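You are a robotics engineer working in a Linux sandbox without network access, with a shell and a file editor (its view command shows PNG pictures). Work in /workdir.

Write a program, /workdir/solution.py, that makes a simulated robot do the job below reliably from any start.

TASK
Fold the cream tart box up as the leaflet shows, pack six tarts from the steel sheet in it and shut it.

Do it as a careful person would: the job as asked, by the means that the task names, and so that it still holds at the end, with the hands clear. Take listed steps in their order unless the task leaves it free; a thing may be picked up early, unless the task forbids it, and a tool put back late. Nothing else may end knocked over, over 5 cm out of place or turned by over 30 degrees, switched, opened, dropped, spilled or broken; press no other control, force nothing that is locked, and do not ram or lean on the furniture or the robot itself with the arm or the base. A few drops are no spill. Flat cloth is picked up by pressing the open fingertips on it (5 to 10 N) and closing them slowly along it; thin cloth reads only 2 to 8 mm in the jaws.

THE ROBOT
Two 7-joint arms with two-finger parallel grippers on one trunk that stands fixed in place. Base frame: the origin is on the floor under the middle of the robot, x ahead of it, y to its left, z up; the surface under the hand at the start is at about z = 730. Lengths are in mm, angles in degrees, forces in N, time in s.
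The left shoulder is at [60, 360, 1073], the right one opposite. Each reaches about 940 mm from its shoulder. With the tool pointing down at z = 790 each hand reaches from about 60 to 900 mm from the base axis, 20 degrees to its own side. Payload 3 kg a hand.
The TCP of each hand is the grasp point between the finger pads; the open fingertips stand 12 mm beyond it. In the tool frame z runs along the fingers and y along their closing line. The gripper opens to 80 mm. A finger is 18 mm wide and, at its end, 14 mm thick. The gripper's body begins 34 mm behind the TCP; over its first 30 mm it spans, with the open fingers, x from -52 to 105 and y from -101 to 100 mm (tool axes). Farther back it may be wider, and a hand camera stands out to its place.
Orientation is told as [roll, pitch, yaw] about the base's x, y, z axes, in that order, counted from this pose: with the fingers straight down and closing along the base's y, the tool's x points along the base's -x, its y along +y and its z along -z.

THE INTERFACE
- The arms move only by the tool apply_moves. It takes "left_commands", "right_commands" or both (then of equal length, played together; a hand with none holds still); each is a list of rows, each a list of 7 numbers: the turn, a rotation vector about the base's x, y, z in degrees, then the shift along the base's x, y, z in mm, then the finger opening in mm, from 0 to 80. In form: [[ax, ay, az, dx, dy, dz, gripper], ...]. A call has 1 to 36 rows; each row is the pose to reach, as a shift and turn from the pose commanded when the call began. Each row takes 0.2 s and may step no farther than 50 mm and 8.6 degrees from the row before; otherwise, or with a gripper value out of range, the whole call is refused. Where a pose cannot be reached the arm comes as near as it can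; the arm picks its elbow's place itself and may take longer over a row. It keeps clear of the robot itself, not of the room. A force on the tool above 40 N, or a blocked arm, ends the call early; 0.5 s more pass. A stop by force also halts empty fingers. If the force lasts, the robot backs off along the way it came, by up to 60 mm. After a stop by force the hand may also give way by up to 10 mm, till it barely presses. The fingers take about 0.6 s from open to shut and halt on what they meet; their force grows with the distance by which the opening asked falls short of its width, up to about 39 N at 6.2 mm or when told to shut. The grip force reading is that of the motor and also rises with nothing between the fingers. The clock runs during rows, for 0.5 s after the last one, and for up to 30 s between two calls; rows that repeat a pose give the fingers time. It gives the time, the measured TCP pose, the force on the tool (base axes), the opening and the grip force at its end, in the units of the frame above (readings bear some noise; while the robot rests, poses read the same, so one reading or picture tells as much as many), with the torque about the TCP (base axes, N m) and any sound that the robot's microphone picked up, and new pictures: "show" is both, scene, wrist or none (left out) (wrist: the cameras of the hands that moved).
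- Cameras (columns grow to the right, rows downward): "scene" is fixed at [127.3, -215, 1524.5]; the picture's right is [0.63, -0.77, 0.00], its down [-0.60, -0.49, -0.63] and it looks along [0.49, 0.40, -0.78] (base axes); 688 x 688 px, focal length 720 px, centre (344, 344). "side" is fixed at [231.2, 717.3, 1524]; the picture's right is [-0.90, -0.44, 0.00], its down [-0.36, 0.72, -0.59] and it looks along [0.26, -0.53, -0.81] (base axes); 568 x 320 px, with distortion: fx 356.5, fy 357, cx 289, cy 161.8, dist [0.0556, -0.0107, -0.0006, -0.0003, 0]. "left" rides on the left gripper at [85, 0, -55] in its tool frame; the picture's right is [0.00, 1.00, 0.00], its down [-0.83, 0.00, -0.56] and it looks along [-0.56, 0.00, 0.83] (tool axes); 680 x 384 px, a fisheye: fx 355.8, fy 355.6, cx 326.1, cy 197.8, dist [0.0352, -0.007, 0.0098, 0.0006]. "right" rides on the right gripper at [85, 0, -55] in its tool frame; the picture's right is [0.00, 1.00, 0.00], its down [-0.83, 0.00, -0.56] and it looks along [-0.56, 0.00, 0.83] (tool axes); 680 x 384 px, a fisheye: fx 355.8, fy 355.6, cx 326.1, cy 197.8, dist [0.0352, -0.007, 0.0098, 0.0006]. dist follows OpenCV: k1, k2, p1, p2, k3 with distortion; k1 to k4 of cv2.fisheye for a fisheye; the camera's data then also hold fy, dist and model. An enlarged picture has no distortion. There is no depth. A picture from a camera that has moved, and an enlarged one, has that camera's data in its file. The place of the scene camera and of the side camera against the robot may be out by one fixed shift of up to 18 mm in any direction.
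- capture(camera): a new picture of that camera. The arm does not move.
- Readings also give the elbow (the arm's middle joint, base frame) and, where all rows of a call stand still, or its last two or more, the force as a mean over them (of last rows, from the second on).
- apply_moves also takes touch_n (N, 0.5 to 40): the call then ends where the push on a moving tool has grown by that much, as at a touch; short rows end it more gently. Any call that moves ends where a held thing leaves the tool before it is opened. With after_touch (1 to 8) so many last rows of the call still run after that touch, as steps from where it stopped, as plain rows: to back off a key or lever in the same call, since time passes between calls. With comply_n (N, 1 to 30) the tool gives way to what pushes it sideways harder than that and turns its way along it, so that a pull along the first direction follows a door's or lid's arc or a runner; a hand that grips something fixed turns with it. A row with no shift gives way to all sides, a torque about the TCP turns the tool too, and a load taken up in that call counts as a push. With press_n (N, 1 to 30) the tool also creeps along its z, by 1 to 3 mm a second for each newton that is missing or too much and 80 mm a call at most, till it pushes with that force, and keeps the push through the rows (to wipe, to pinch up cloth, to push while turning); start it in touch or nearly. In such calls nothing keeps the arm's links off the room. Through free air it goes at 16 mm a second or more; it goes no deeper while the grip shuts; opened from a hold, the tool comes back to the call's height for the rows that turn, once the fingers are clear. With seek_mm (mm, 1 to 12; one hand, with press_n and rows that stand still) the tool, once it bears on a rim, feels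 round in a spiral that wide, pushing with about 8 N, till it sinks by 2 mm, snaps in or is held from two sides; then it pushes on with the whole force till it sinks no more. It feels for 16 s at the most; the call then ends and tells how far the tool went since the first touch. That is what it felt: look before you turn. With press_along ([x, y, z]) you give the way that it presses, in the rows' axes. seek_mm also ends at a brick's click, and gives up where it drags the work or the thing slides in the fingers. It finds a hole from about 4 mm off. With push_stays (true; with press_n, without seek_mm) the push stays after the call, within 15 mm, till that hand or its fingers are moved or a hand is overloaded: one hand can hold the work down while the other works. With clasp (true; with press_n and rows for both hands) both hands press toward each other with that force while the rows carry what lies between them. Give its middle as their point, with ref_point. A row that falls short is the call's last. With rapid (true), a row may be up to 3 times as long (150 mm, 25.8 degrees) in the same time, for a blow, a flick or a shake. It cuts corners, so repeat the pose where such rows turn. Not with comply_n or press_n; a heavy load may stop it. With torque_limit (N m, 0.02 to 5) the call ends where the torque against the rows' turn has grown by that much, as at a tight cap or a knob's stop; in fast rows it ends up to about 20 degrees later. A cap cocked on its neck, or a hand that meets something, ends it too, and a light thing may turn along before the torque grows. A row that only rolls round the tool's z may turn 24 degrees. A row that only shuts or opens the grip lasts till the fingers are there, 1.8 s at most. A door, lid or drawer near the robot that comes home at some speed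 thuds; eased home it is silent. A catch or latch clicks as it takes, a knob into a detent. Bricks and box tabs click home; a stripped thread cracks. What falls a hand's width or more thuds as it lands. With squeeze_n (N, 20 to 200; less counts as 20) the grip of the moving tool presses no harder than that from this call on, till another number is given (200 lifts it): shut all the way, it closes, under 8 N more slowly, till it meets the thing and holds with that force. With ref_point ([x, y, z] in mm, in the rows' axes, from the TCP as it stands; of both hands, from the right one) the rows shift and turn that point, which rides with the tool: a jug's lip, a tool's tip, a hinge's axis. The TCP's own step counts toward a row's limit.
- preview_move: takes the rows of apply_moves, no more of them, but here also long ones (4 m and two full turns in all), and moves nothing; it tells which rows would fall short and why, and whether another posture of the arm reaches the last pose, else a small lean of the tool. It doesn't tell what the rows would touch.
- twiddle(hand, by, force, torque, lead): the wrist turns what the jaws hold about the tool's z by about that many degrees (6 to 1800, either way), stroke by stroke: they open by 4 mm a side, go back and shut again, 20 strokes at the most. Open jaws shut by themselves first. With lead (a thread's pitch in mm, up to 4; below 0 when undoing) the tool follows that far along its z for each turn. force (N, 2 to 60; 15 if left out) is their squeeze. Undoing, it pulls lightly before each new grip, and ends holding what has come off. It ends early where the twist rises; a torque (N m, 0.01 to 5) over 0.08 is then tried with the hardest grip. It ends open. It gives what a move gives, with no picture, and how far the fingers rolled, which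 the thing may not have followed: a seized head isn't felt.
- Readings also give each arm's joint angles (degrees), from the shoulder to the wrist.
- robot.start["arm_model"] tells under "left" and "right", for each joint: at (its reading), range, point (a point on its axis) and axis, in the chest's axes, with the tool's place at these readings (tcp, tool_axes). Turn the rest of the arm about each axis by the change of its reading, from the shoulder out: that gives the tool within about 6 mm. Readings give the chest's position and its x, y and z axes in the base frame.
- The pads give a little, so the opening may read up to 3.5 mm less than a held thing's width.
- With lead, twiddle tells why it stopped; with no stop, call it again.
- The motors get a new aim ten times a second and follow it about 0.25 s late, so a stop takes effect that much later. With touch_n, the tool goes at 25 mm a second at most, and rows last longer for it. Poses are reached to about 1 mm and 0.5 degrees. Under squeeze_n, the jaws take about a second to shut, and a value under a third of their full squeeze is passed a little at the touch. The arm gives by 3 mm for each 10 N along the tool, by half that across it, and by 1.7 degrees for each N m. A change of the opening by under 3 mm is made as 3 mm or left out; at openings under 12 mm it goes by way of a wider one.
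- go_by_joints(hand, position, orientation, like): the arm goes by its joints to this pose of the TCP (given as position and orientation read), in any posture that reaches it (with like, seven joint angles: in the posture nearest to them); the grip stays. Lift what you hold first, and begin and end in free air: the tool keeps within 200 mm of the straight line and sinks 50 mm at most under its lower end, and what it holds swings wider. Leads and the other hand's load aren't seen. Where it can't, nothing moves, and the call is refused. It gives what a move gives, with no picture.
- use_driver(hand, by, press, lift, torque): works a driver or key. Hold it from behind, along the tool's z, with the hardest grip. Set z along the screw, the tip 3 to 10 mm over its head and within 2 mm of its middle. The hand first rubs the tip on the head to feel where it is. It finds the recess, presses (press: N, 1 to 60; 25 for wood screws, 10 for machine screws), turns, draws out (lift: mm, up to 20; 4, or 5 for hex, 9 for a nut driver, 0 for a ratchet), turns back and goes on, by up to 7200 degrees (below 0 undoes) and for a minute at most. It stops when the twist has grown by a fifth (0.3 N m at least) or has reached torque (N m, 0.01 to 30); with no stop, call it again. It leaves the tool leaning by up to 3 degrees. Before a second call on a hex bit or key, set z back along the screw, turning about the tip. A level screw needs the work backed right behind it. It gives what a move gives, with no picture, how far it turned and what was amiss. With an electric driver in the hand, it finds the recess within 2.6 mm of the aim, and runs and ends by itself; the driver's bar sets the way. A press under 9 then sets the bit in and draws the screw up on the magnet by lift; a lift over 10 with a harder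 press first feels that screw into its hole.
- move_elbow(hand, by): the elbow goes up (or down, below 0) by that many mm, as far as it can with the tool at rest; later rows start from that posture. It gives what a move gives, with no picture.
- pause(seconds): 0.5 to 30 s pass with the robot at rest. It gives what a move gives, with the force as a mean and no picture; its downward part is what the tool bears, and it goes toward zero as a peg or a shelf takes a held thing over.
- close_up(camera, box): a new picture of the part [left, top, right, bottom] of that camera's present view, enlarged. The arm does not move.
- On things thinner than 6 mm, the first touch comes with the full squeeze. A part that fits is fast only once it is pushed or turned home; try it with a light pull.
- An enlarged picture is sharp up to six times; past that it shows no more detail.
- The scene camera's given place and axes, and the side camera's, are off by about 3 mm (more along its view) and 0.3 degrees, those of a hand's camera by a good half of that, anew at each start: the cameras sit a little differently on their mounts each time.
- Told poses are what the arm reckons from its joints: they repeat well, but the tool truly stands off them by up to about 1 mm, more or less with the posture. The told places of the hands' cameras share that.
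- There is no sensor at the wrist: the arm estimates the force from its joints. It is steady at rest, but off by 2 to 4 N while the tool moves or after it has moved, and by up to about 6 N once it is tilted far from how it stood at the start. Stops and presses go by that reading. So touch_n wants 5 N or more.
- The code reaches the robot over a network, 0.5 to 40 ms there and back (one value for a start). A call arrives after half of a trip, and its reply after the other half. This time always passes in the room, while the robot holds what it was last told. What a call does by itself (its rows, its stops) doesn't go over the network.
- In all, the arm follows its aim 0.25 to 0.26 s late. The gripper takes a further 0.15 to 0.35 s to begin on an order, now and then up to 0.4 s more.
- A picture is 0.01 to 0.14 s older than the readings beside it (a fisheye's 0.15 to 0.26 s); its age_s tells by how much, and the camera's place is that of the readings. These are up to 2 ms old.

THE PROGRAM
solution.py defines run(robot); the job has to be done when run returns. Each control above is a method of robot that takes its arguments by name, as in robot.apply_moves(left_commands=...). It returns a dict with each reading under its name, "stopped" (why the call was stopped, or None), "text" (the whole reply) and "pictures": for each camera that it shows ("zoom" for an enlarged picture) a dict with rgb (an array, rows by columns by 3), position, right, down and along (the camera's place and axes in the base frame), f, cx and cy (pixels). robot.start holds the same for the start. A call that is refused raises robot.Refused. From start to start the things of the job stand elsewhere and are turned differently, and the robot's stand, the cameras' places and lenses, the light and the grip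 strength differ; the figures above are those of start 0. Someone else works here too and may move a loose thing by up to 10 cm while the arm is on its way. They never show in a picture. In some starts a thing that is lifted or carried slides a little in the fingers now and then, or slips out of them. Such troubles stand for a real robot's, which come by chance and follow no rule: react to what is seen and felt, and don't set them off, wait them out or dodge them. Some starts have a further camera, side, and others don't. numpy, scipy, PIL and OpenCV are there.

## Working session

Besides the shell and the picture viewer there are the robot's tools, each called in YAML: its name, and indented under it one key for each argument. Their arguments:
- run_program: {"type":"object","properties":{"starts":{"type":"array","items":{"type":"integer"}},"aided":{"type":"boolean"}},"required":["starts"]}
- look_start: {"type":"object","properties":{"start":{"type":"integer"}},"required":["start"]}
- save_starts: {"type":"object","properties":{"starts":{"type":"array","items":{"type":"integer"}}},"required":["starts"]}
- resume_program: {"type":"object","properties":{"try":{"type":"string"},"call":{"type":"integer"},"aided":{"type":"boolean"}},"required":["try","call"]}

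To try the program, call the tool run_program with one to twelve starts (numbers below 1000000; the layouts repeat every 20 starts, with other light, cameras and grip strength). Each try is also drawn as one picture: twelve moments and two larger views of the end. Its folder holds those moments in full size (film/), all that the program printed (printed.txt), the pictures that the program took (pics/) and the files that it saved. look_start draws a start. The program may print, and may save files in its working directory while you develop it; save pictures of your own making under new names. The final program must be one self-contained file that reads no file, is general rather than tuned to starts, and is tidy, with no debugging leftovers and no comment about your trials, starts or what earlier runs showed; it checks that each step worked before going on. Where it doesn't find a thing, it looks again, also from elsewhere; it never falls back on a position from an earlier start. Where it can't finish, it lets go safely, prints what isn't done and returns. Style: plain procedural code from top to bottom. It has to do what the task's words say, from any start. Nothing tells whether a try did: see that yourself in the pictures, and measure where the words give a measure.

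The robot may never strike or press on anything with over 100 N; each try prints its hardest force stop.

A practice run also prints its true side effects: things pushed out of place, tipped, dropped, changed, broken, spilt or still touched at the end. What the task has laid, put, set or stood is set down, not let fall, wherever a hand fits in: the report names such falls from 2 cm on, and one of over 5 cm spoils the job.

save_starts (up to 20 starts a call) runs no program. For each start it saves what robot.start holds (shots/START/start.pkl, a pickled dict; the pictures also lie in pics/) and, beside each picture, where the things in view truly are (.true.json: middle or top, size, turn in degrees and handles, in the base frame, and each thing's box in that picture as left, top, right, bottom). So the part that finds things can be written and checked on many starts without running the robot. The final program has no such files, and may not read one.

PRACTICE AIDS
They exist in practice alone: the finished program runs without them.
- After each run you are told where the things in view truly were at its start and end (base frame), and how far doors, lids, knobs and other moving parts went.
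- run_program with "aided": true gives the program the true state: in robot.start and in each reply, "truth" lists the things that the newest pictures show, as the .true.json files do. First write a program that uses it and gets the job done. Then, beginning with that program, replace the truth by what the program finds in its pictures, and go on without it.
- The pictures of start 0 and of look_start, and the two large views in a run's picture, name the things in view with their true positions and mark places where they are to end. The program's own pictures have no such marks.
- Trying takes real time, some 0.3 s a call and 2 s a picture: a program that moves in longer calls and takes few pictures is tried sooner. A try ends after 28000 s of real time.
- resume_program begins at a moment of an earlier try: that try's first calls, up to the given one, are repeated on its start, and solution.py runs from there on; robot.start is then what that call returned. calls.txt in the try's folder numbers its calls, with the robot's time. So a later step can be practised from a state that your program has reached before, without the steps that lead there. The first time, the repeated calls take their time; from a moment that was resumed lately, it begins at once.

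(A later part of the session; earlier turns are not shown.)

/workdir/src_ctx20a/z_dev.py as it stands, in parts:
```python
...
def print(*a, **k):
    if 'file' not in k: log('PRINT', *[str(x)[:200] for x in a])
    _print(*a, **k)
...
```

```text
truly, at the start (base frame, mm): cream tart box middle [468.0, 257.0, 731.0], turned -9.0 degrees; tart middle [393.0, -11.0, 744.0], turned -17.0 degrees; cream tart box inside top [468.0, 259.0, 733.0], turned -9.0 degrees; tart middle [317.0, -82.0, 744.0], turned 8.0 degrees; tart middle [390.0, -85.0, 744.0], turned -42.0 degrees; tart middle [320.0, -8.0, 744.0], turned 33.0 degrees; tart middle [466.0, -15.0, 744.0], turned -67.0 degrees; tart middle [463.0, -88.0, 744.0], turned -92.0 degrees; leaflet middle [750.0, 259.0, 863.0], turned -95.0 degrees; cream tart box right side middle [581.0, 239.0, 731.0], turned to 0.0 degrees (shut 90.0, open 0.0); cream tart box right back ear middle [596.0, 336.0, 731.0], turned to 0.0 degrees (shut 90.0, open 0.0); cream tart box right front ear middle [565.0, 138.0, 731.0], turned to -0.0 degrees (shut 90.0, open 0.0); cream tart box back wall middle [484.0, 355.0, 731.0], turned to -0.0 degrees (shut 90.0, open 0.0); cream tart box right lid wing middle [602.0, 434.0, 731.0], turned to 0.0 degrees (shut 90.0, open 0.0); cream tart box front wall middle [452.0, 159.0, 731.0], turned to -0.0 degrees (shut 90.0, open 0.0); cream tart box lid middle [499.0, 448.0, 731.0], turned to 0.0 degrees (shut 90.0, open 0.0)
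truly, at the end (base frame, mm): cream tart box middle [441.0, 245.0, 731.0], turned 15.0 degrees; tart middle [388.0, 259.0, 743.0], turned 32.0 degrees; cream tart box inside top [440.0, 246.0, 733.0], turned 15.0 degrees; tart middle [433.0, 272.0, 743.0], turned -17.0 degrees; tart middle [479.0, 282.0, 743.0], turned -68.0 degrees; tart middle [401.0, 211.0, 743.0], turned 8.0 degrees; tart middle [447.0, 224.0, 743.0], turned -43.0 degrees; tart middle [493.0, 235.0, 743.0], turned -92.0 degrees; cream tart box wall top middle [459.0, 173.0, 777.0], turned to 86.9 degrees (shut 90.0, open 0.0); cream tart box lid middle [439.0, 251.0, 776.0], turned to 93.2 degrees (shut 90.0, open 0.0); cream tart box lid flap middle [457.0, 181.0, 757.0], turned to 86.4 degrees (shut 90.0, open 0.0); cream tart box inner wall middle [458.0, 177.0, 755.0], turned to 92.2 degrees (shut 90.0, open 0.0); cream tart box left front ear middle [398.0, 158.0, 754.0], turned to 89.6 degrees (shut 90.0, open 0.0); cream tart box front wall middle [460.0, 170.0, 754.0], turned to 89.4 degrees (shut 90.0, open 0.0); cream tart box left lid wing middle [356.0, 227.0, 759.0], turned to 91.3 degrees (shut 90.0, open 0.0); cream tart box left side middle [352.0, 221.0, 754.0], turned to 89.9 degrees (shut 90.0, open 0.0)
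truly, parts that move: cream tart box right side turns from 90 (shut) to 0 (open) degrees: 0 at the start, 0 to 145.4 on the way, 89.7 at the end; cream tart box right back ear turns from 90 (shut) to 0 (open) degrees: 0 at the start, -26.3 to 148.8 on the way, 89.4 at the end; cream tart box right front ear turns from 90 (shut) to 0 (open) degrees: -0 at the start, -26.3 to 114.7 on the way, 89.6 at the end; cream tart box back wall turns from 90 (shut) to 0 (open) degrees: -0 at the start, -0.5 to 90.5 on the way, 87.2 at the end; cream tart box right lid wing turns from 90 (shut) to 0 (open) degrees: 0 at the start, 0 to 153.5 on the way, 91.5 at the end; cream tart box front wall turns from 90 (shut) to 0 (open) degrees: -0 at the start, -0 to 90.6 on the way, 89.4 at the end; cream tart box lid turns from 90 (shut) to 0 (open) degrees: 0 at the start, 0 to 93.2 on the way, 93.2 at the end; cream tart box left lid wing turns from 90 (shut) to 0 (open) degrees: 0 at the start, -0.1 to 153.1 on the way, 91.3 at the end
The box is folded, packed and shut.

start 1043: the program ran to its end; ended at 1084 s after 618 calls; force stops 0; side effects: none; picture: runs/149_start1043/film.png
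truly, at the start (base frame, mm): cream tart box middle [471.0, 222.0, 731.0], turned -12.0 degrees; tart middle [473.0, -105.0, 744.0], turned -87.0 degrees; cream tart box inside top [472.0, 224.0, 733.0], turned -12.0 degrees; tart middle [327.0, -112.0, 744.0], turned 13.0 degrees; tart middle [400.0, -108.0, 744.0], turned -37.0 degrees; tart middle [323.0, -38.0, 744.0], turned 38.0 degrees; tart middle [396.0, -34.0, 744.0], turned -12.0 degrees; tart middle [469.0, -31.0, 744.0], turned -62.0 degrees; cream tart box back wall middle [491.0, 319.0, 731.0], turned to -0.0 degrees (shut 90.0, open 0.0); cream tart box left side middle [359.0, 245.0, 731.0], turned to 0.0 degrees (shut 90.0, open 0.0); cream tart box front wall middle [451.0, 125.0, 731.0], turned to -0.0 degrees (shut 90.0, open 0.0); cream tart box right side middle [583.0, 199.0, 731.0], turned to 0.0 degrees (shut 90.0, open 0.0); cream tart box wall top middle [446.0, 100.0, 731.0], turned to -0.0 degrees (shut 90.0, open 0.0); cream tart box left back ear middle [380.0, 342.0, 731.0], turned to 0.0 degrees (shut 90.0, open 0.0); cream tart box left front ear middle [339.0, 146.0, 731.0], turned to -0.0 degrees (shut 90.0, open 0.0); cream tart box right back ear middle [603.0, 296.0, 731.0], turned to 0.0 degrees (shut 90.0, open 0.0)
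truly, at the end (base frame, mm): cream tart box middle [513.0, 199.0, 731.0], turned 15.0 degrees; tart middle [460.0, 214.0, 743.0], turned -61.0 degrees; cream tart box inside top [512.0, 201.0, 733.0], turned 15.0 degrees; tart middle [507.0, 226.0, 743.0], turned -11.0 degrees; tart middle [552.0, 239.0, 743.0], turned 38.0 degrees; tart middle [474.0, 166.0, 743.0], turned -88.0 degrees; tart middle [520.0, 178.0, 743.0], turned -37.0 degrees; tart middle [563.0, 192.0, 743.0], turned 12.0 degrees; cream tart box wall top middle [531.0, 128.0, 777.0], turned to 86.4 degrees (shut 90.0, open 0.0); cream tart box lid middle [511.0, 206.0, 775.0], turned to 93.7 degrees (shut 90.0, open 0.0); cream tart box lid flap middle [529.0, 136.0, 756.0], turned to 85.9 degrees (shut 90.0, open 0.0); cream tart box inner wall middle [531.0, 132.0, 755.0], turned to 92.6 degrees (shut 90.0, open 0.0); cream tart box left front ear middle [471.0, 112.0, 754.0], turned to 89.6 degrees (shut 90.0, open 0.0); cream tart box front wall middle [532.0, 125.0, 754.0], turned to 89.4 degrees (shut 90.0, open 0.0); cream tart box left lid wing middle [428.0, 181.0, 758.0], turned to 90.9 degrees (shut 90.0, open 0.0); cream tart box left side middle [424.0, 176.0, 754.0], turned to 89.8 degrees (shut 90.0, open 0.0)
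truly, parts that move: cream tart box back wall turns from 90 (shut) to 0 (open) degrees: -0 at the start, -0.3 to 90.6 on the way, 87.3 at the end; cream tart box left side turns from 90 (shut) to 0 (open) degrees: 0 at the start, -0.1 to 147.5 on the way, 89.8 at the end; cream tart box front wall turns from 90 (shut) to 0 (open) degrees: -0 at the start, -0 to 90.6 on the way, 89.4 at the end; cream tart box right side turns from 90 (shut) to 0 (open) degrees: 0 at the start, 0 to 145 on the way, 89.5 at the end; cream tart box wall top turns from 90 (shut) to 0 (open) degrees: -0 at the start, -0.1 to 97.4 on the way, 86.4 at the end; cream tart box left back ear turns from 90 (shut) to 0 (open) degrees: 0 at the start, -32.2 to 152.8 on the way, 89.4 at the end; cream tart box left front ear turns from 90 (shut) to 0 (open) degrees: -0 at the start, -32.3 to 144.6 on the way, 89.6 at the end; cream tart box right back ear turns from 90 (shut) to 0 (open) degrees: 0 at the start, -25.1 to 148.8 on the way, 89.4 at the end
The box is folded, packed and shut.

start 1045: the program ran to its end; ended at 1311 s after 742 calls; force stops 1, the hardest at 40 N; side effects: none; picture: runs/149_start1045/film.png
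truly, at the start (base frame, mm): cream tart box middle [411.0, 174.0, 731.0], turned -2.0 degrees; tart middle [553.0, -94.0, 744.0], turned -74.0 degrees; cream tart box inside top [412.0, 176.0, 733.0], turned -2.0 degrees; tart middle [409.0, -72.0, 744.0], turned 26.0 degrees; tart middle [397.0, -145.0, 744.0], turned 1.0 degrees; tart middle [470.0, -156.0, 744.0], turned -49.0 degrees; tart middle [481.0, -83.0, 744.0], turned -24.0 degrees; tart middle [542.0, -167.0, 744.0], turned -99.0 degrees; cream tart box right side middle [526.0, 171.0, 731.0], turned to 0.0 degrees (shut 90.0, open 0.0); cream tart box right back ear middle [528.0, 270.0, 731.0], turned to 0.0 degrees (shut 90.0, open 0.0); cream tart box back wall middle [414.0, 274.0, 731.0], turned to -0.0 degrees (shut 90.0, open 0.0); leaflet middle [703.0, 292.0, 863.0], turned -96.0 degrees; cream tart box right front ear middle [522.0, 69.0, 731.0], turned to -0.0 degrees (shut 90.0, open 0.0); steel sheet middle [475.0, -119.0, 734.0], turned 81.0 degrees; cream tart box front wall middle [409.0, 75.0, 731.0], turned to -0.0 degrees (shut 90.0, open 0.0); cream tart box wall top middle [408.0, 49.0, 731.0], turned to -0.0 degrees (shut 90.0, open 0.0)
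truly, at the end (base frame, mm): cream tart box middle [438.0, 246.0, 731.0], turned 14.0 degrees; tart middle [385.0, 262.0, 743.0], turned 25.0 degrees; cream tart box inside top [437.0, 248.0, 733.0], turned 14.0 degrees; cream tart box wall top middle [456.0, 175.0, 777.0], turned to 82.7 degrees (shut 90.0, open 0.0); cream tart box lid middle [436.0, 253.0, 776.0], turned to 93.4 degrees (shut 90.0, open 0.0); cream tart box lid flap middle [454.0, 183.0, 757.0], turned to 86.2 degrees (shut 90.0, open 0.0); cream tart box inner wall middle [455.0, 179.0, 755.0], turned to 96.3 degrees (shut 90.0, open 0.0); cream tart box front wall middle [457.0, 172.0, 754.0], turned to 89.4 degrees (shut 90.0, open 0.0); cream tart box left front ear middle [395.0, 159.0, 754.0], turned to 89.6 degrees (shut 90.0, open 0.0); cream tart box left lid wing middle [354.0, 229.0, 759.0], turned to 94.0 degrees (shut 90.0, open 0.0); cream tart box left side middle [349.0, 223.0, 754.0], turned to 90.0 degrees (shut 90.0, open 0.0); cream tart box right front ear middle [517.0, 191.0, 754.0], turned to 89.6 degrees (shut 90.0, open 0.0); cream tart box right lid wing middle [521.0, 272.0, 758.0], turned to 91.6 degrees (shut 90.0, open 0.0); cream tart box back wall middle [419.0, 321.0, 754.0], turned to 87.2 degrees (shut 90.0, open 0.0); cream tart box right back ear middle [484.0, 334.0, 754.0], turned to 89.4 degrees (shut 90.0, open 0.0); cream tart box right side middle [526.0, 269.0, 754.0], turned to 89.9 degrees (shut 90.0, open 0.0)
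truly, parts that move: cream tart box right side turns from 90 (shut) to 0 (open) degrees: 0 at the start, 0 to 146 on the way, 89.9 at the end; cream tart box right back ear turns from 90 (shut) to 0 (open) degrees: 0 at the start, -27.9 to 144.9 on the way, 89.4 at the end; cream tart box back wall turns from 90 (shut) to 0 (open) degrees: -0 at the start, -0.5 to 90.5 on the way, 87.2 at the end; cream tart box right front ear turns from 90 (shut) to 0 (open) degrees: -0 at the start, -27.9 to 149.2 on the way, 89.6 at the end; cream tart box front wall turns from 90 (shut) to 0 (open) degrees: -0 at the start, -0 to 90.6 on the way, 89.4 at the end; cream tart box wall top turns from 90 (shut) to 0 (open) degrees: -0 at the start, -0.1 to 97.4 on the way, 82.7 at the end; cream tart box right lid wing turns from 90 (shut) to 0 (open) degrees: 0 at the start, 0 to 153.8 on the way, 91.6 at the end; cream tart box lid flap turns from 90 (shut) to 0 (open) degrees: 0 at the start, 0 to 114.4 on the way, 86.2 at the end
Trouble: stopped in row 15 (right hand): the force on the tool passed its limit at 40 N (the readings are from after the stop); the commanded pose is now the measured one
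The box is folded, packed and shut.

start 1048: the program ran to its end; ended at 1170 s after 662 calls; force stops 0; side effects: none; picture: runs/149_start1048/film.png
truly, at the start (base frame, mm): cream tart box middle [452.0, 268.0, 731.0], turned 6.0 degrees; tart middle [440.0, -108.0, 744.0], turned 159.0 degrees; cream tart box inside top [452.0, 270.0, 733.0], turned 6.0 degrees; tart middle [374.0, -27.0, 744.0], turned 84.0 degrees; tart middle [447.0, -34.0, 744.0], turned 134.0 degrees; tart middle [367.0, -100.0, 744.0], turned 109.0 degrees; tart middle [512.0, -115.0, 744.0], turned -151.0 degrees; tart middle [520.0, -41.0, 744.0], turned -176.0 degrees; cream tart box back wall middle [441.0, 367.0, 731.0], turned to -0.0 degrees (shut 90.0, open 0.0); cream tart box right back ear middle [554.0, 379.0, 731.0], turned to 0.0 degrees (shut 90.0, open 0.0); cream tart box right side middle [565.0, 281.0, 731.0], turned to 0.0 degrees (shut 90.0, open 0.0); cream tart box lid middle [430.0, 460.0, 731.0], turned to 0.0 degrees (shut 90.0, open 0.0); cream tart box right lid wing middle [534.0, 475.0, 731.0], turned to 0.0 degrees (shut 90.0, open 0.0); cream tart box front wall middle [463.0, 170.0, 731.0], turned to -0.0 degrees (shut 90.0, open 0.0); cream tart box right front ear middle [576.0, 180.0, 731.0], turned to -0.0 degrees (shut 90.0, open 0.0); cream tart box left back ear middle [328.0, 354.0, 731.0], turned to 0.0 degrees (shut 90.0, open 0.0)
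truly, at the end (base frame, mm): cream tart box middle [474.0, 219.0, 731.0], turned 15.0 degrees; tart middle [421.0, 235.0, 743.0], turned 83.0 degrees; cream tart box inside top [473.0, 221.0, 733.0], turned 15.0 degrees; tart middle [465.0, 247.0, 743.0], turned 133.0 degrees; tart middle [511.0, 259.0, 743.0], turned -176.0 degrees; tart middle [432.0, 187.0, 743.0], turned 110.0 degrees; tart middle [477.0, 201.0, 743.0], turned 159.0 degrees; tart middle [523.0, 212.0, 743.0], turned -150.0 degrees; cream tart box wall top middle [493.0, 148.0, 777.0], turned to 86.5 degrees (shut 90.0, open 0.0); cream tart box lid middle [472.0, 226.0, 775.0], turned to 93.7 degrees (shut 90.0, open 0.0); cream tart box lid flap middle [491.0, 156.0, 756.0], turned to 85.9 degrees (shut 90.0, open 0.0); cream tart box inner wall middle [492.0, 152.0, 755.0], turned to 92.6 degrees (shut 90.0, open 0.0); cream tart box left front ear middle [432.0, 132.0, 754.0], turned to 89.6 degrees (shut 90.0, open 0.0); cream tart box front wall middle [494.0, 145.0, 754.0], turned to 89.4 degrees (shut 90.0, open 0.0); cream tart box left lid wing middle [389.0, 201.0, 758.0], turned to 91.1 degrees (shut 90.0, open 0.0); cream tart box left side middle [385.0, 195.0, 754.0], turned to 90.0 degrees (shut 90.0, open 0.0)
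truly, parts that move: cream tart box back wall turns from 90 (shut) to 0 (open) degrees: -0 at the start, -0.1 to 90.6 on the way, 87.2 at the end; cream tart box right back ear turns from 90 (shut) to 0 (open) degrees: 0 at the start, -27.9 to 138.8 on the way, 89.4 at the end; cream tart box right side turns from 90 (shut) to 0 (open) degrees: 0 at the start, 0 to 146.3 on the way, 89.5 at the end; cream tart box lid turns from 90 (shut) to 0 (open) degrees: 0 at the start, 0 to 93.7 on the way, 93.7 at the end; cream tart box right lid wing turns from 90 (shut) to 0 (open) degrees: 0 at the start, 0 to 151.3 on the way, 90.1 at the end; cream tart box front wall turns from 90 (shut) to 0 (open) degrees: -0 at the start, -0 to 90.6 on the way, 89.4 at the end; cream tart box right front ear turns from 90 (shut) to 0 (open) degrees: -0 at the start, -27.9 to 152.5 on the way, 89.6 at the end; cream tart box left back ear turns from 90 (shut) to 0 (open) degrees: 0 at the start, -28 to 143.6 on the way, 89.4 at the end
Trouble: the arms have too little room here
The box is folded, packed and shut.

start 1053: the program ran to its end; ended at 933 s after 528 calls; force stops 0; side effects: none; picture: runs/149_start1053/film.png
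truly, at the start (base frame, mm): cream tart box middle [538.0, 154.0, 731.0], turned 34.0 degrees; tart middle [364.0, -165.0, 744.0], turned 94.0 degrees; cream tart box inside top [537.0, 155.0, 733.0], turned 34.0 degrees; tart middle [432.0, -192.0, 744.0], turned 144.0 degrees; tart middle [391.0, -96.0, 744.0], turned 69.0 degrees; tart middle [500.0, -218.0, 744.0], turned -166.0 degrees; tart middle [527.0, -149.0, 744.0], turned 169.0 degrees; tart middle [459.0, -123.0, 744.0], turned 119.0 degrees; basket middle [455.0, -425.0, 748.0], turned -90.0 degrees; steel sheet middle [446.0, -157.0, 734.0], turned -111.0 degrees; cream tart box front wall middle [594.0, 72.0, 731.0], turned to -0.0 degrees (shut 90.0, open 0.0); cream tart box right side middle [632.0, 218.0, 731.0], turned to 0.0 degrees (shut 90.0, open 0.0); cream tart box wall top middle [609.0, 50.0, 731.0], turned to -0.0 degrees (shut 90.0, open 0.0); cream tart box right front ear middle [690.0, 134.0, 731.0], turned to -0.0 degrees (shut 90.0, open 0.0); cream tart box inner wall middle [623.0, 29.0, 731.0], turned to 0.0 degrees (shut 90.0, open 0.0); cream tart box back wall middle [482.0, 236.0, 731.0], turned to -0.0 degrees (shut 90.0, open 0.0)
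truly, at the end (base frame, mm): cream tart box middle [527.0, 196.0, 731.0], turned 19.0 degrees; tart middle [474.0, 207.0, 743.0], turned 65.0 degrees; cream tart box inside top [527.0, 197.0, 733.0], turned 19.0 degrees; tart middle [519.0, 223.0, 743.0], turned 115.0 degrees; tart middle [491.0, 161.0, 743.0], turned 91.0 degrees; tart middle [535.0, 176.0, 743.0], turned 140.0 degrees; tart middle [580.0, 192.0, 743.0], turned -173.0 degrees; cream tart box wall top middle [552.0, 126.0, 777.0], turned to 86.0 degrees (shut 90.0, open 0.0); cream tart box lid middle [525.0, 203.0, 774.0], turned to 94.6 degrees (shut 90.0, open 0.0); cream tart box left front ear middle [492.0, 106.0, 754.0], turned to 89.6 degrees (shut 90.0, open 0.0); cream tart box inner wall middle [550.0, 130.0, 755.0], turned to 93.1 degrees (shut 90.0, open 0.0); cream tart box front wall middle [553.0, 123.0, 754.0], turned to 89.4 degrees (shut 90.0, open 0.0); cream tart box lid flap middle [549.0, 134.0, 753.0], turned to 85.0 degrees (shut 90.0, open 0.0); cream tart box left lid wing middle [444.0, 172.0, 757.0], turned to 91.3 degrees (shut 90.0, open 0.0); cream tart box left side middle [441.0, 166.0, 754.0], turned to 89.6 degrees (shut 90.0, open 0.0); cream tart box right front ear middle [611.0, 147.0, 754.0], turned to 89.6 degrees (shut 90.0, open 0.0)
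truly, parts that move: cream tart box front wall turns from 90 (shut) to 0 (open) degrees: -0 at the start, -0 to 90.6 on the way, 89.4 at the end; cream tart box right side turns from 90 (shut) to 0 (open) degrees: 0 at the start, 0 to 145.5 on the way, 89.6 at the end; cream tart box wall top turns from 90 (shut) to 0 (open) degrees: -0 at the start, -0 to 97.5 on the way, 86 at the end; cream tart box right front ear turns from 90 (shut) to 0 (open) degrees: -0 at the start, -26.5 to 148.5 on the way, 89.6 at the end; cream tart box inner wall turns from 90 (shut) to 0 (open) degrees: 0 at the start, 0 to 106.9 on the way, 93.1 at the end; cream tart box back wall turns from 90 (shut) to 0 (open) degrees: -0 at the start, -0.2 to 90.6 on the way, 87.3 at the end; cream tart box right lid wing turns from 90 (shut) to 0 (open) degrees: 0 at the start, 0 to 153.7 on the way, 91.6 at the end; cream tart box lid flap turns from 90 (shut) to 0 (open) degrees: 0 at the start, 0 to 113.4 on the way, 85 at the end
The box is folded, packed and shut.

start 1059: the program ran to its end; ended at 1066 s after 621 calls; force stops 0; side effects: none; picture: runs/149_start1059/film.png
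truly, at the start (base frame, mm): cream tart box middle [542.0, 249.0, 731.0], turned 26.0 degrees; tart middle [640.0, -107.0, 744.0], turned 172.0 degrees; cream tart box inside top [542.0, 251.0, 733.0], turned 26.0 degrees; tart middle [559.0, -43.0, 744.0], turned 97.0 degrees; tart middle [713.0, -98.0, 744.0], turned -138.0 degrees; tart middle [631.0, -34.0, 744.0], turned 147.0 degrees; tart middle [703.0, -25.0, 744.0], turned -163.0 degrees; tart middle [568.0, -117.0, 744.0], turned 122.0 degrees; basket middle [605.0, -325.0, 748.0], turned -90.0 degrees; cream tart box front wall middle [586.0, 160.0, 731.0], turned to -0.0 degrees (shut 90.0, open 0.0); cream tart box right side middle [645.0, 299.0, 731.0], turned to 0.0 degrees (shut 90.0, open 0.0); cream tart box wall top middle [597.0, 137.0, 731.0], turned to -0.0 degrees (shut 90.0, open 0.0); cream tart box right front ear middle [689.0, 208.0, 731.0], turned to -0.0 degrees (shut 90.0, open 0.0); cream tart box inner wall middle [608.0, 114.0, 731.0], turned to 0.0 degrees (shut 90.0, open 0.0); cream tart box back wall middle [499.0, 338.0, 731.0], turned to -0.0 degrees (shut 90.0, open 0.0); cream tart box left side middle [440.0, 199.0, 731.0], turned to 0.0 degrees (shut 90.0, open 0.0)
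truly, at the end (base frame, mm): cream tart box middle [501.0, 150.0, 731.0], turned 1.0 degrees; tart middle [453.0, 177.0, 743.0], turned -161.0 degrees; cream tart box inside top [501.0, 152.0, 733.0], turned 1.0 degrees; tart middle [500.0, 178.0, 743.0], turned 149.0 degrees; tart middle [547.0, 179.0, 743.0], turned 98.0 degrees; tart middle [454.0, 128.0, 743.0], turned -137.0 degrees; tart middle [501.0, 129.0, 743.0], turned 175.0 degrees; tart middle [549.0, 130.0, 743.0], turned 123.0 degrees; cream tart box wall top middle [503.0, 76.0, 777.0], turned to 85.8 degrees (shut 90.0, open 0.0); cream tart box lid flap middle [503.0, 85.0, 758.0], turned to 86.5 degrees (shut 90.0, open 0.0); cream tart box front wall middle [503.0, 73.0, 754.0], turned to 89.4 degrees (shut 90.0, open 0.0); cream tart box back wall middle [499.0, 228.0, 754.0], turned to 87.2 degrees (shut 90.0, open 0.0); cream tart box inner wall middle [503.0, 80.0, 755.0], turned to 93.2 degrees (shut 90.0, open 0.0); cream tart box lid middle [501.0, 157.0, 776.0], turned to 93.1 degrees (shut 90.0, open 0.0); cream tart box left front ear middle [440.0, 75.0, 754.0], turned to 89.6 degrees (shut 90.0, open 0.0); cream tart box right front ear middle [566.0, 78.0, 754.0], turned to 89.6 degrees (shut 90.0, open 0.0)
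truly, parts that move: cream tart box front wall turns from 90 (shut) to 0 (open) degrees: -0 at the start, -0 to 90.6 on the way, 89.4 at the end; cream tart box right side turns from 90 (shut) to 0 (open) degrees: 0 at the start, 0 to 144.5 on the way, 89.9 at the end; cream tart box wall top turns from 90 (shut) to 0 (open) degrees: -0 at the start, -0 to 97.5 on the way, 85.8 at the end; cream tart box right front ear turns from 90 (shut) to 0 (open) degrees: -0 at the start, -23.7 to 151.9 on the way, 89.6 at the end; cream tart box inner wall turns from 90 (shut) to 0 (open) degrees: 0 at the start, 0 to 109.2 on the way, 93.2 at the end; cream tart box back wall turns from 90 (shut) to 0 (open) degrees: -0 at the start, -0.3 to 90.6 on the way, 87.2 at the end; cream tart box left side turns from 90 (shut) to 0 (open) degrees: 0 at the start, 0 to 146.3 on the way, 89.8 at the end; cream tart box lid turns from 90 (shut) to 0 (open) degrees: -0 at the start, -0.2 to 93.1 on the way, 93.1 at the end
The box is folded, packed and shut.
```

```bash
cd /workdir && cat t18b.py && python3 t18b.py 149
```

```text
import sys,glob,os,cv2,numpy as np
run=sys.argv[1]
ds=sorted(glob.glob('runs/%s_start*'%run))
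A=[];B=[]
for d in ds:
    fs=sorted(glob.glob(d+'/pics/*.png'),key=lambda f:int(os.path.basename(f).split('_')[0]))
    def tile(f,crop):
        im=cv2.imread(f); im=im[crop[1]:crop[3],crop[0]:crop[2]]; im=cv2.resize(im,(400,300),interpolation=cv2.INTER_AREA)
        cv2.putText(im,d.split('start')[1]+' '+os.path.basename(f),(4,16),0,0.55,(0,255,255),1); return im
    A.append(tile(fs[-6],(84,0,596,384))); B.append(tile(fs[-1],(84,0,596,384)))
for L,n in ((A,'a'),(B,'b')):
    L+=[L[0]*0]*(-len(L)%4)
    cv2.imwrite('/tmp/sheet_%s.png'%n,np.vstack([np.hstack(L[i:i+4]) for i in range(0,len(L),4)]))
```

View /tmp/sheet_a.png

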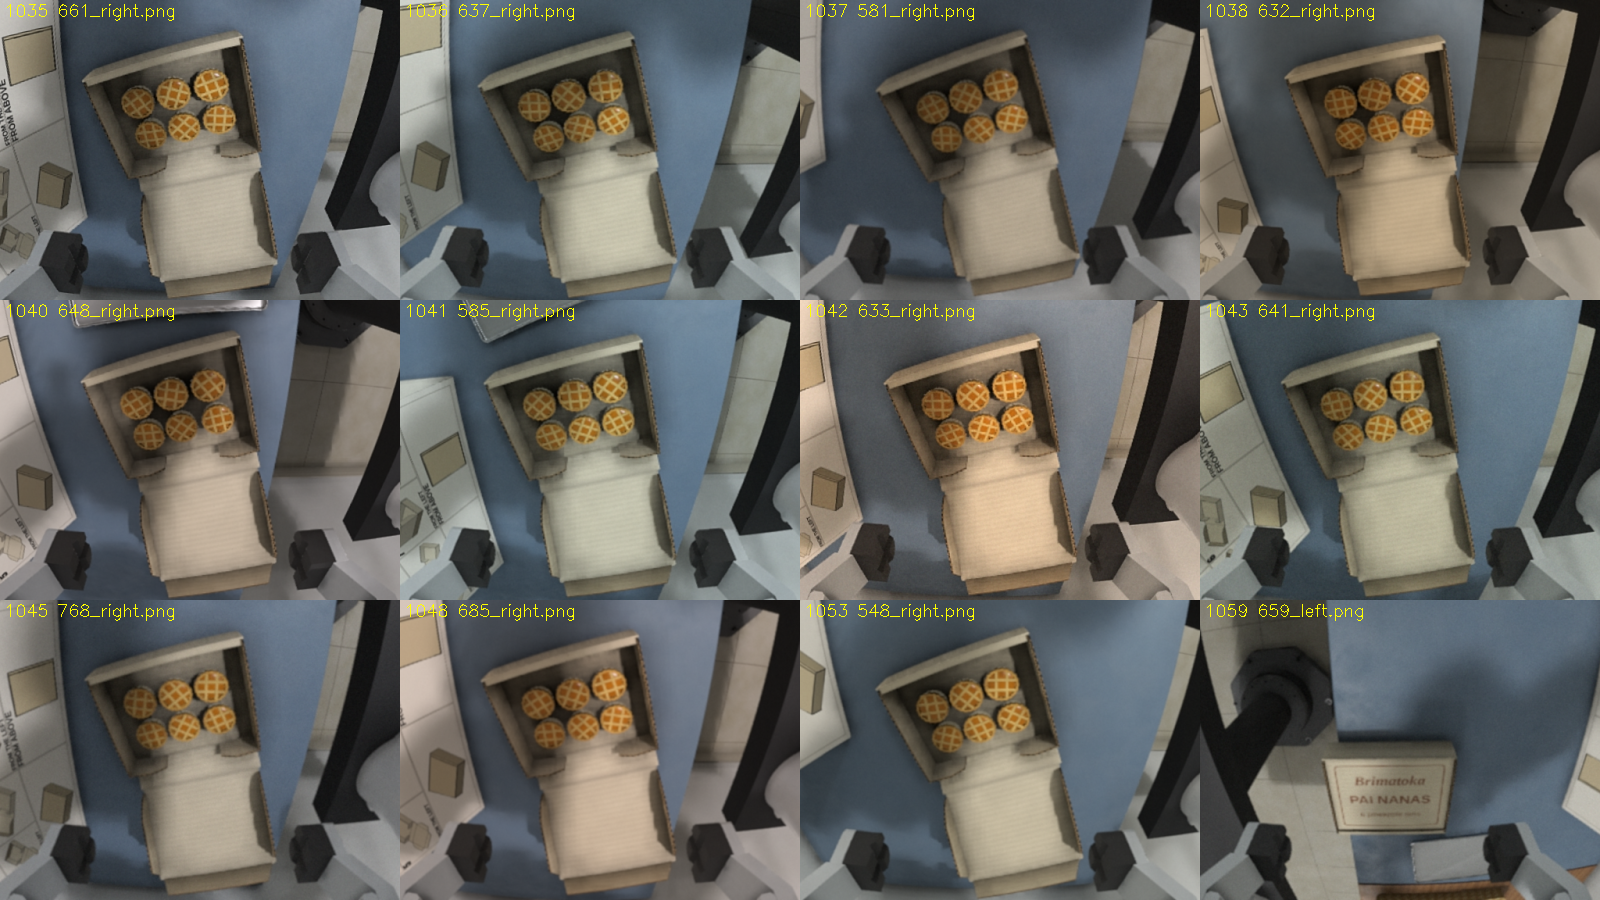

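View /tmp/sheet_b.png

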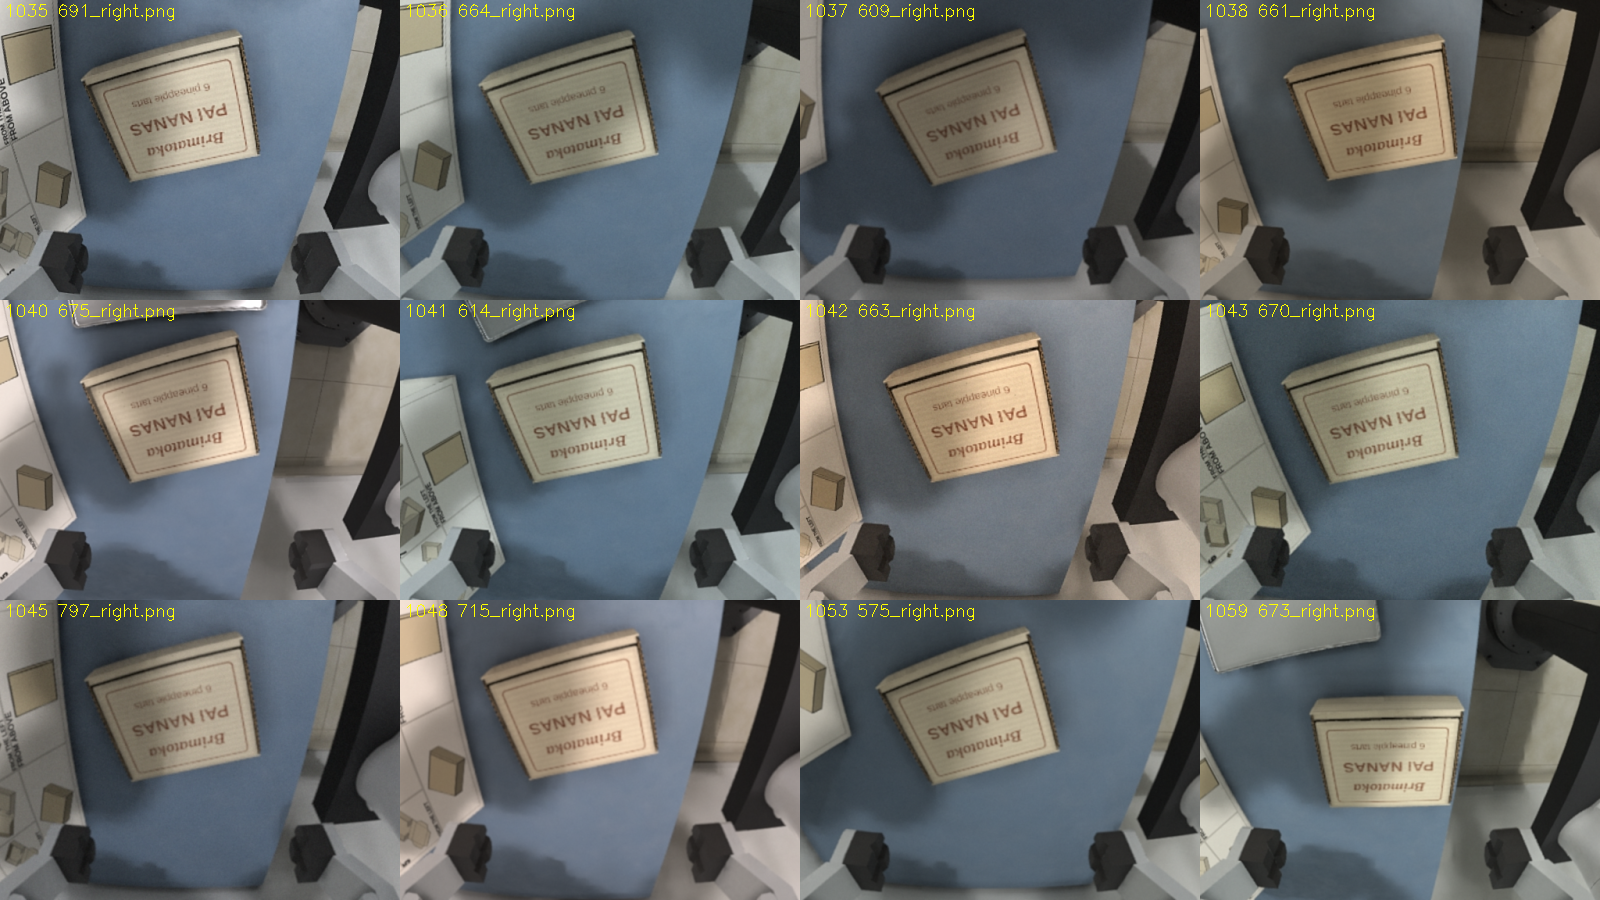

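```bash
cd /workdir && cmp solution.py old/solution_run149.py && echo same && grep -n "#" solution.py | grep -v "# -----" ; grep -n "open(\|truth\|pickle\|json\|imwrite\|log(" solution.py; grep -n "print(" solution.py; awk 'length>135' solution.py | wc -l; python3 - <<'E'
import ast,re
s=open('/workdir/solution.py').read(); t=ast.parse(s)
names=[n.name for n in t.body if isinstance(n,(ast.FunctionDef,ast.ClassDef))]+[x.id for n in t.body if isinstance(n,ast.Assign) for tt in n.targets for x in ast.walk(tt) if isinstance(x,ast.Name)]
print('unused:',[n for n in names if len(re.findall(r'\b'+n+r'\b',s))<2], 'dups:',{n for n in names if names.count(n)>1})
E
```

```text
same
31:# All that is known so far: the robot, its last reply, the hands' aims, the box, the cameras' mounts and the surroundings.
1195:# An ear's angle, and how far in from the side and out from the ear's crease the fingertips then are.
350:    ratio = np.log(red / blue)
851:            print('On lifting the hands:', trouble)
1672:        print('Trouble:', trouble)
1773:            print('Trouble:', trouble)
1810:        print('The box is folded, packed and shut.')
1813:        print('Stopped:', reason)
1814:        print('Not done:', ', '.join(title for title, *_ in todo))
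2
unused: ['TIP_BACK'] dups: set()
```

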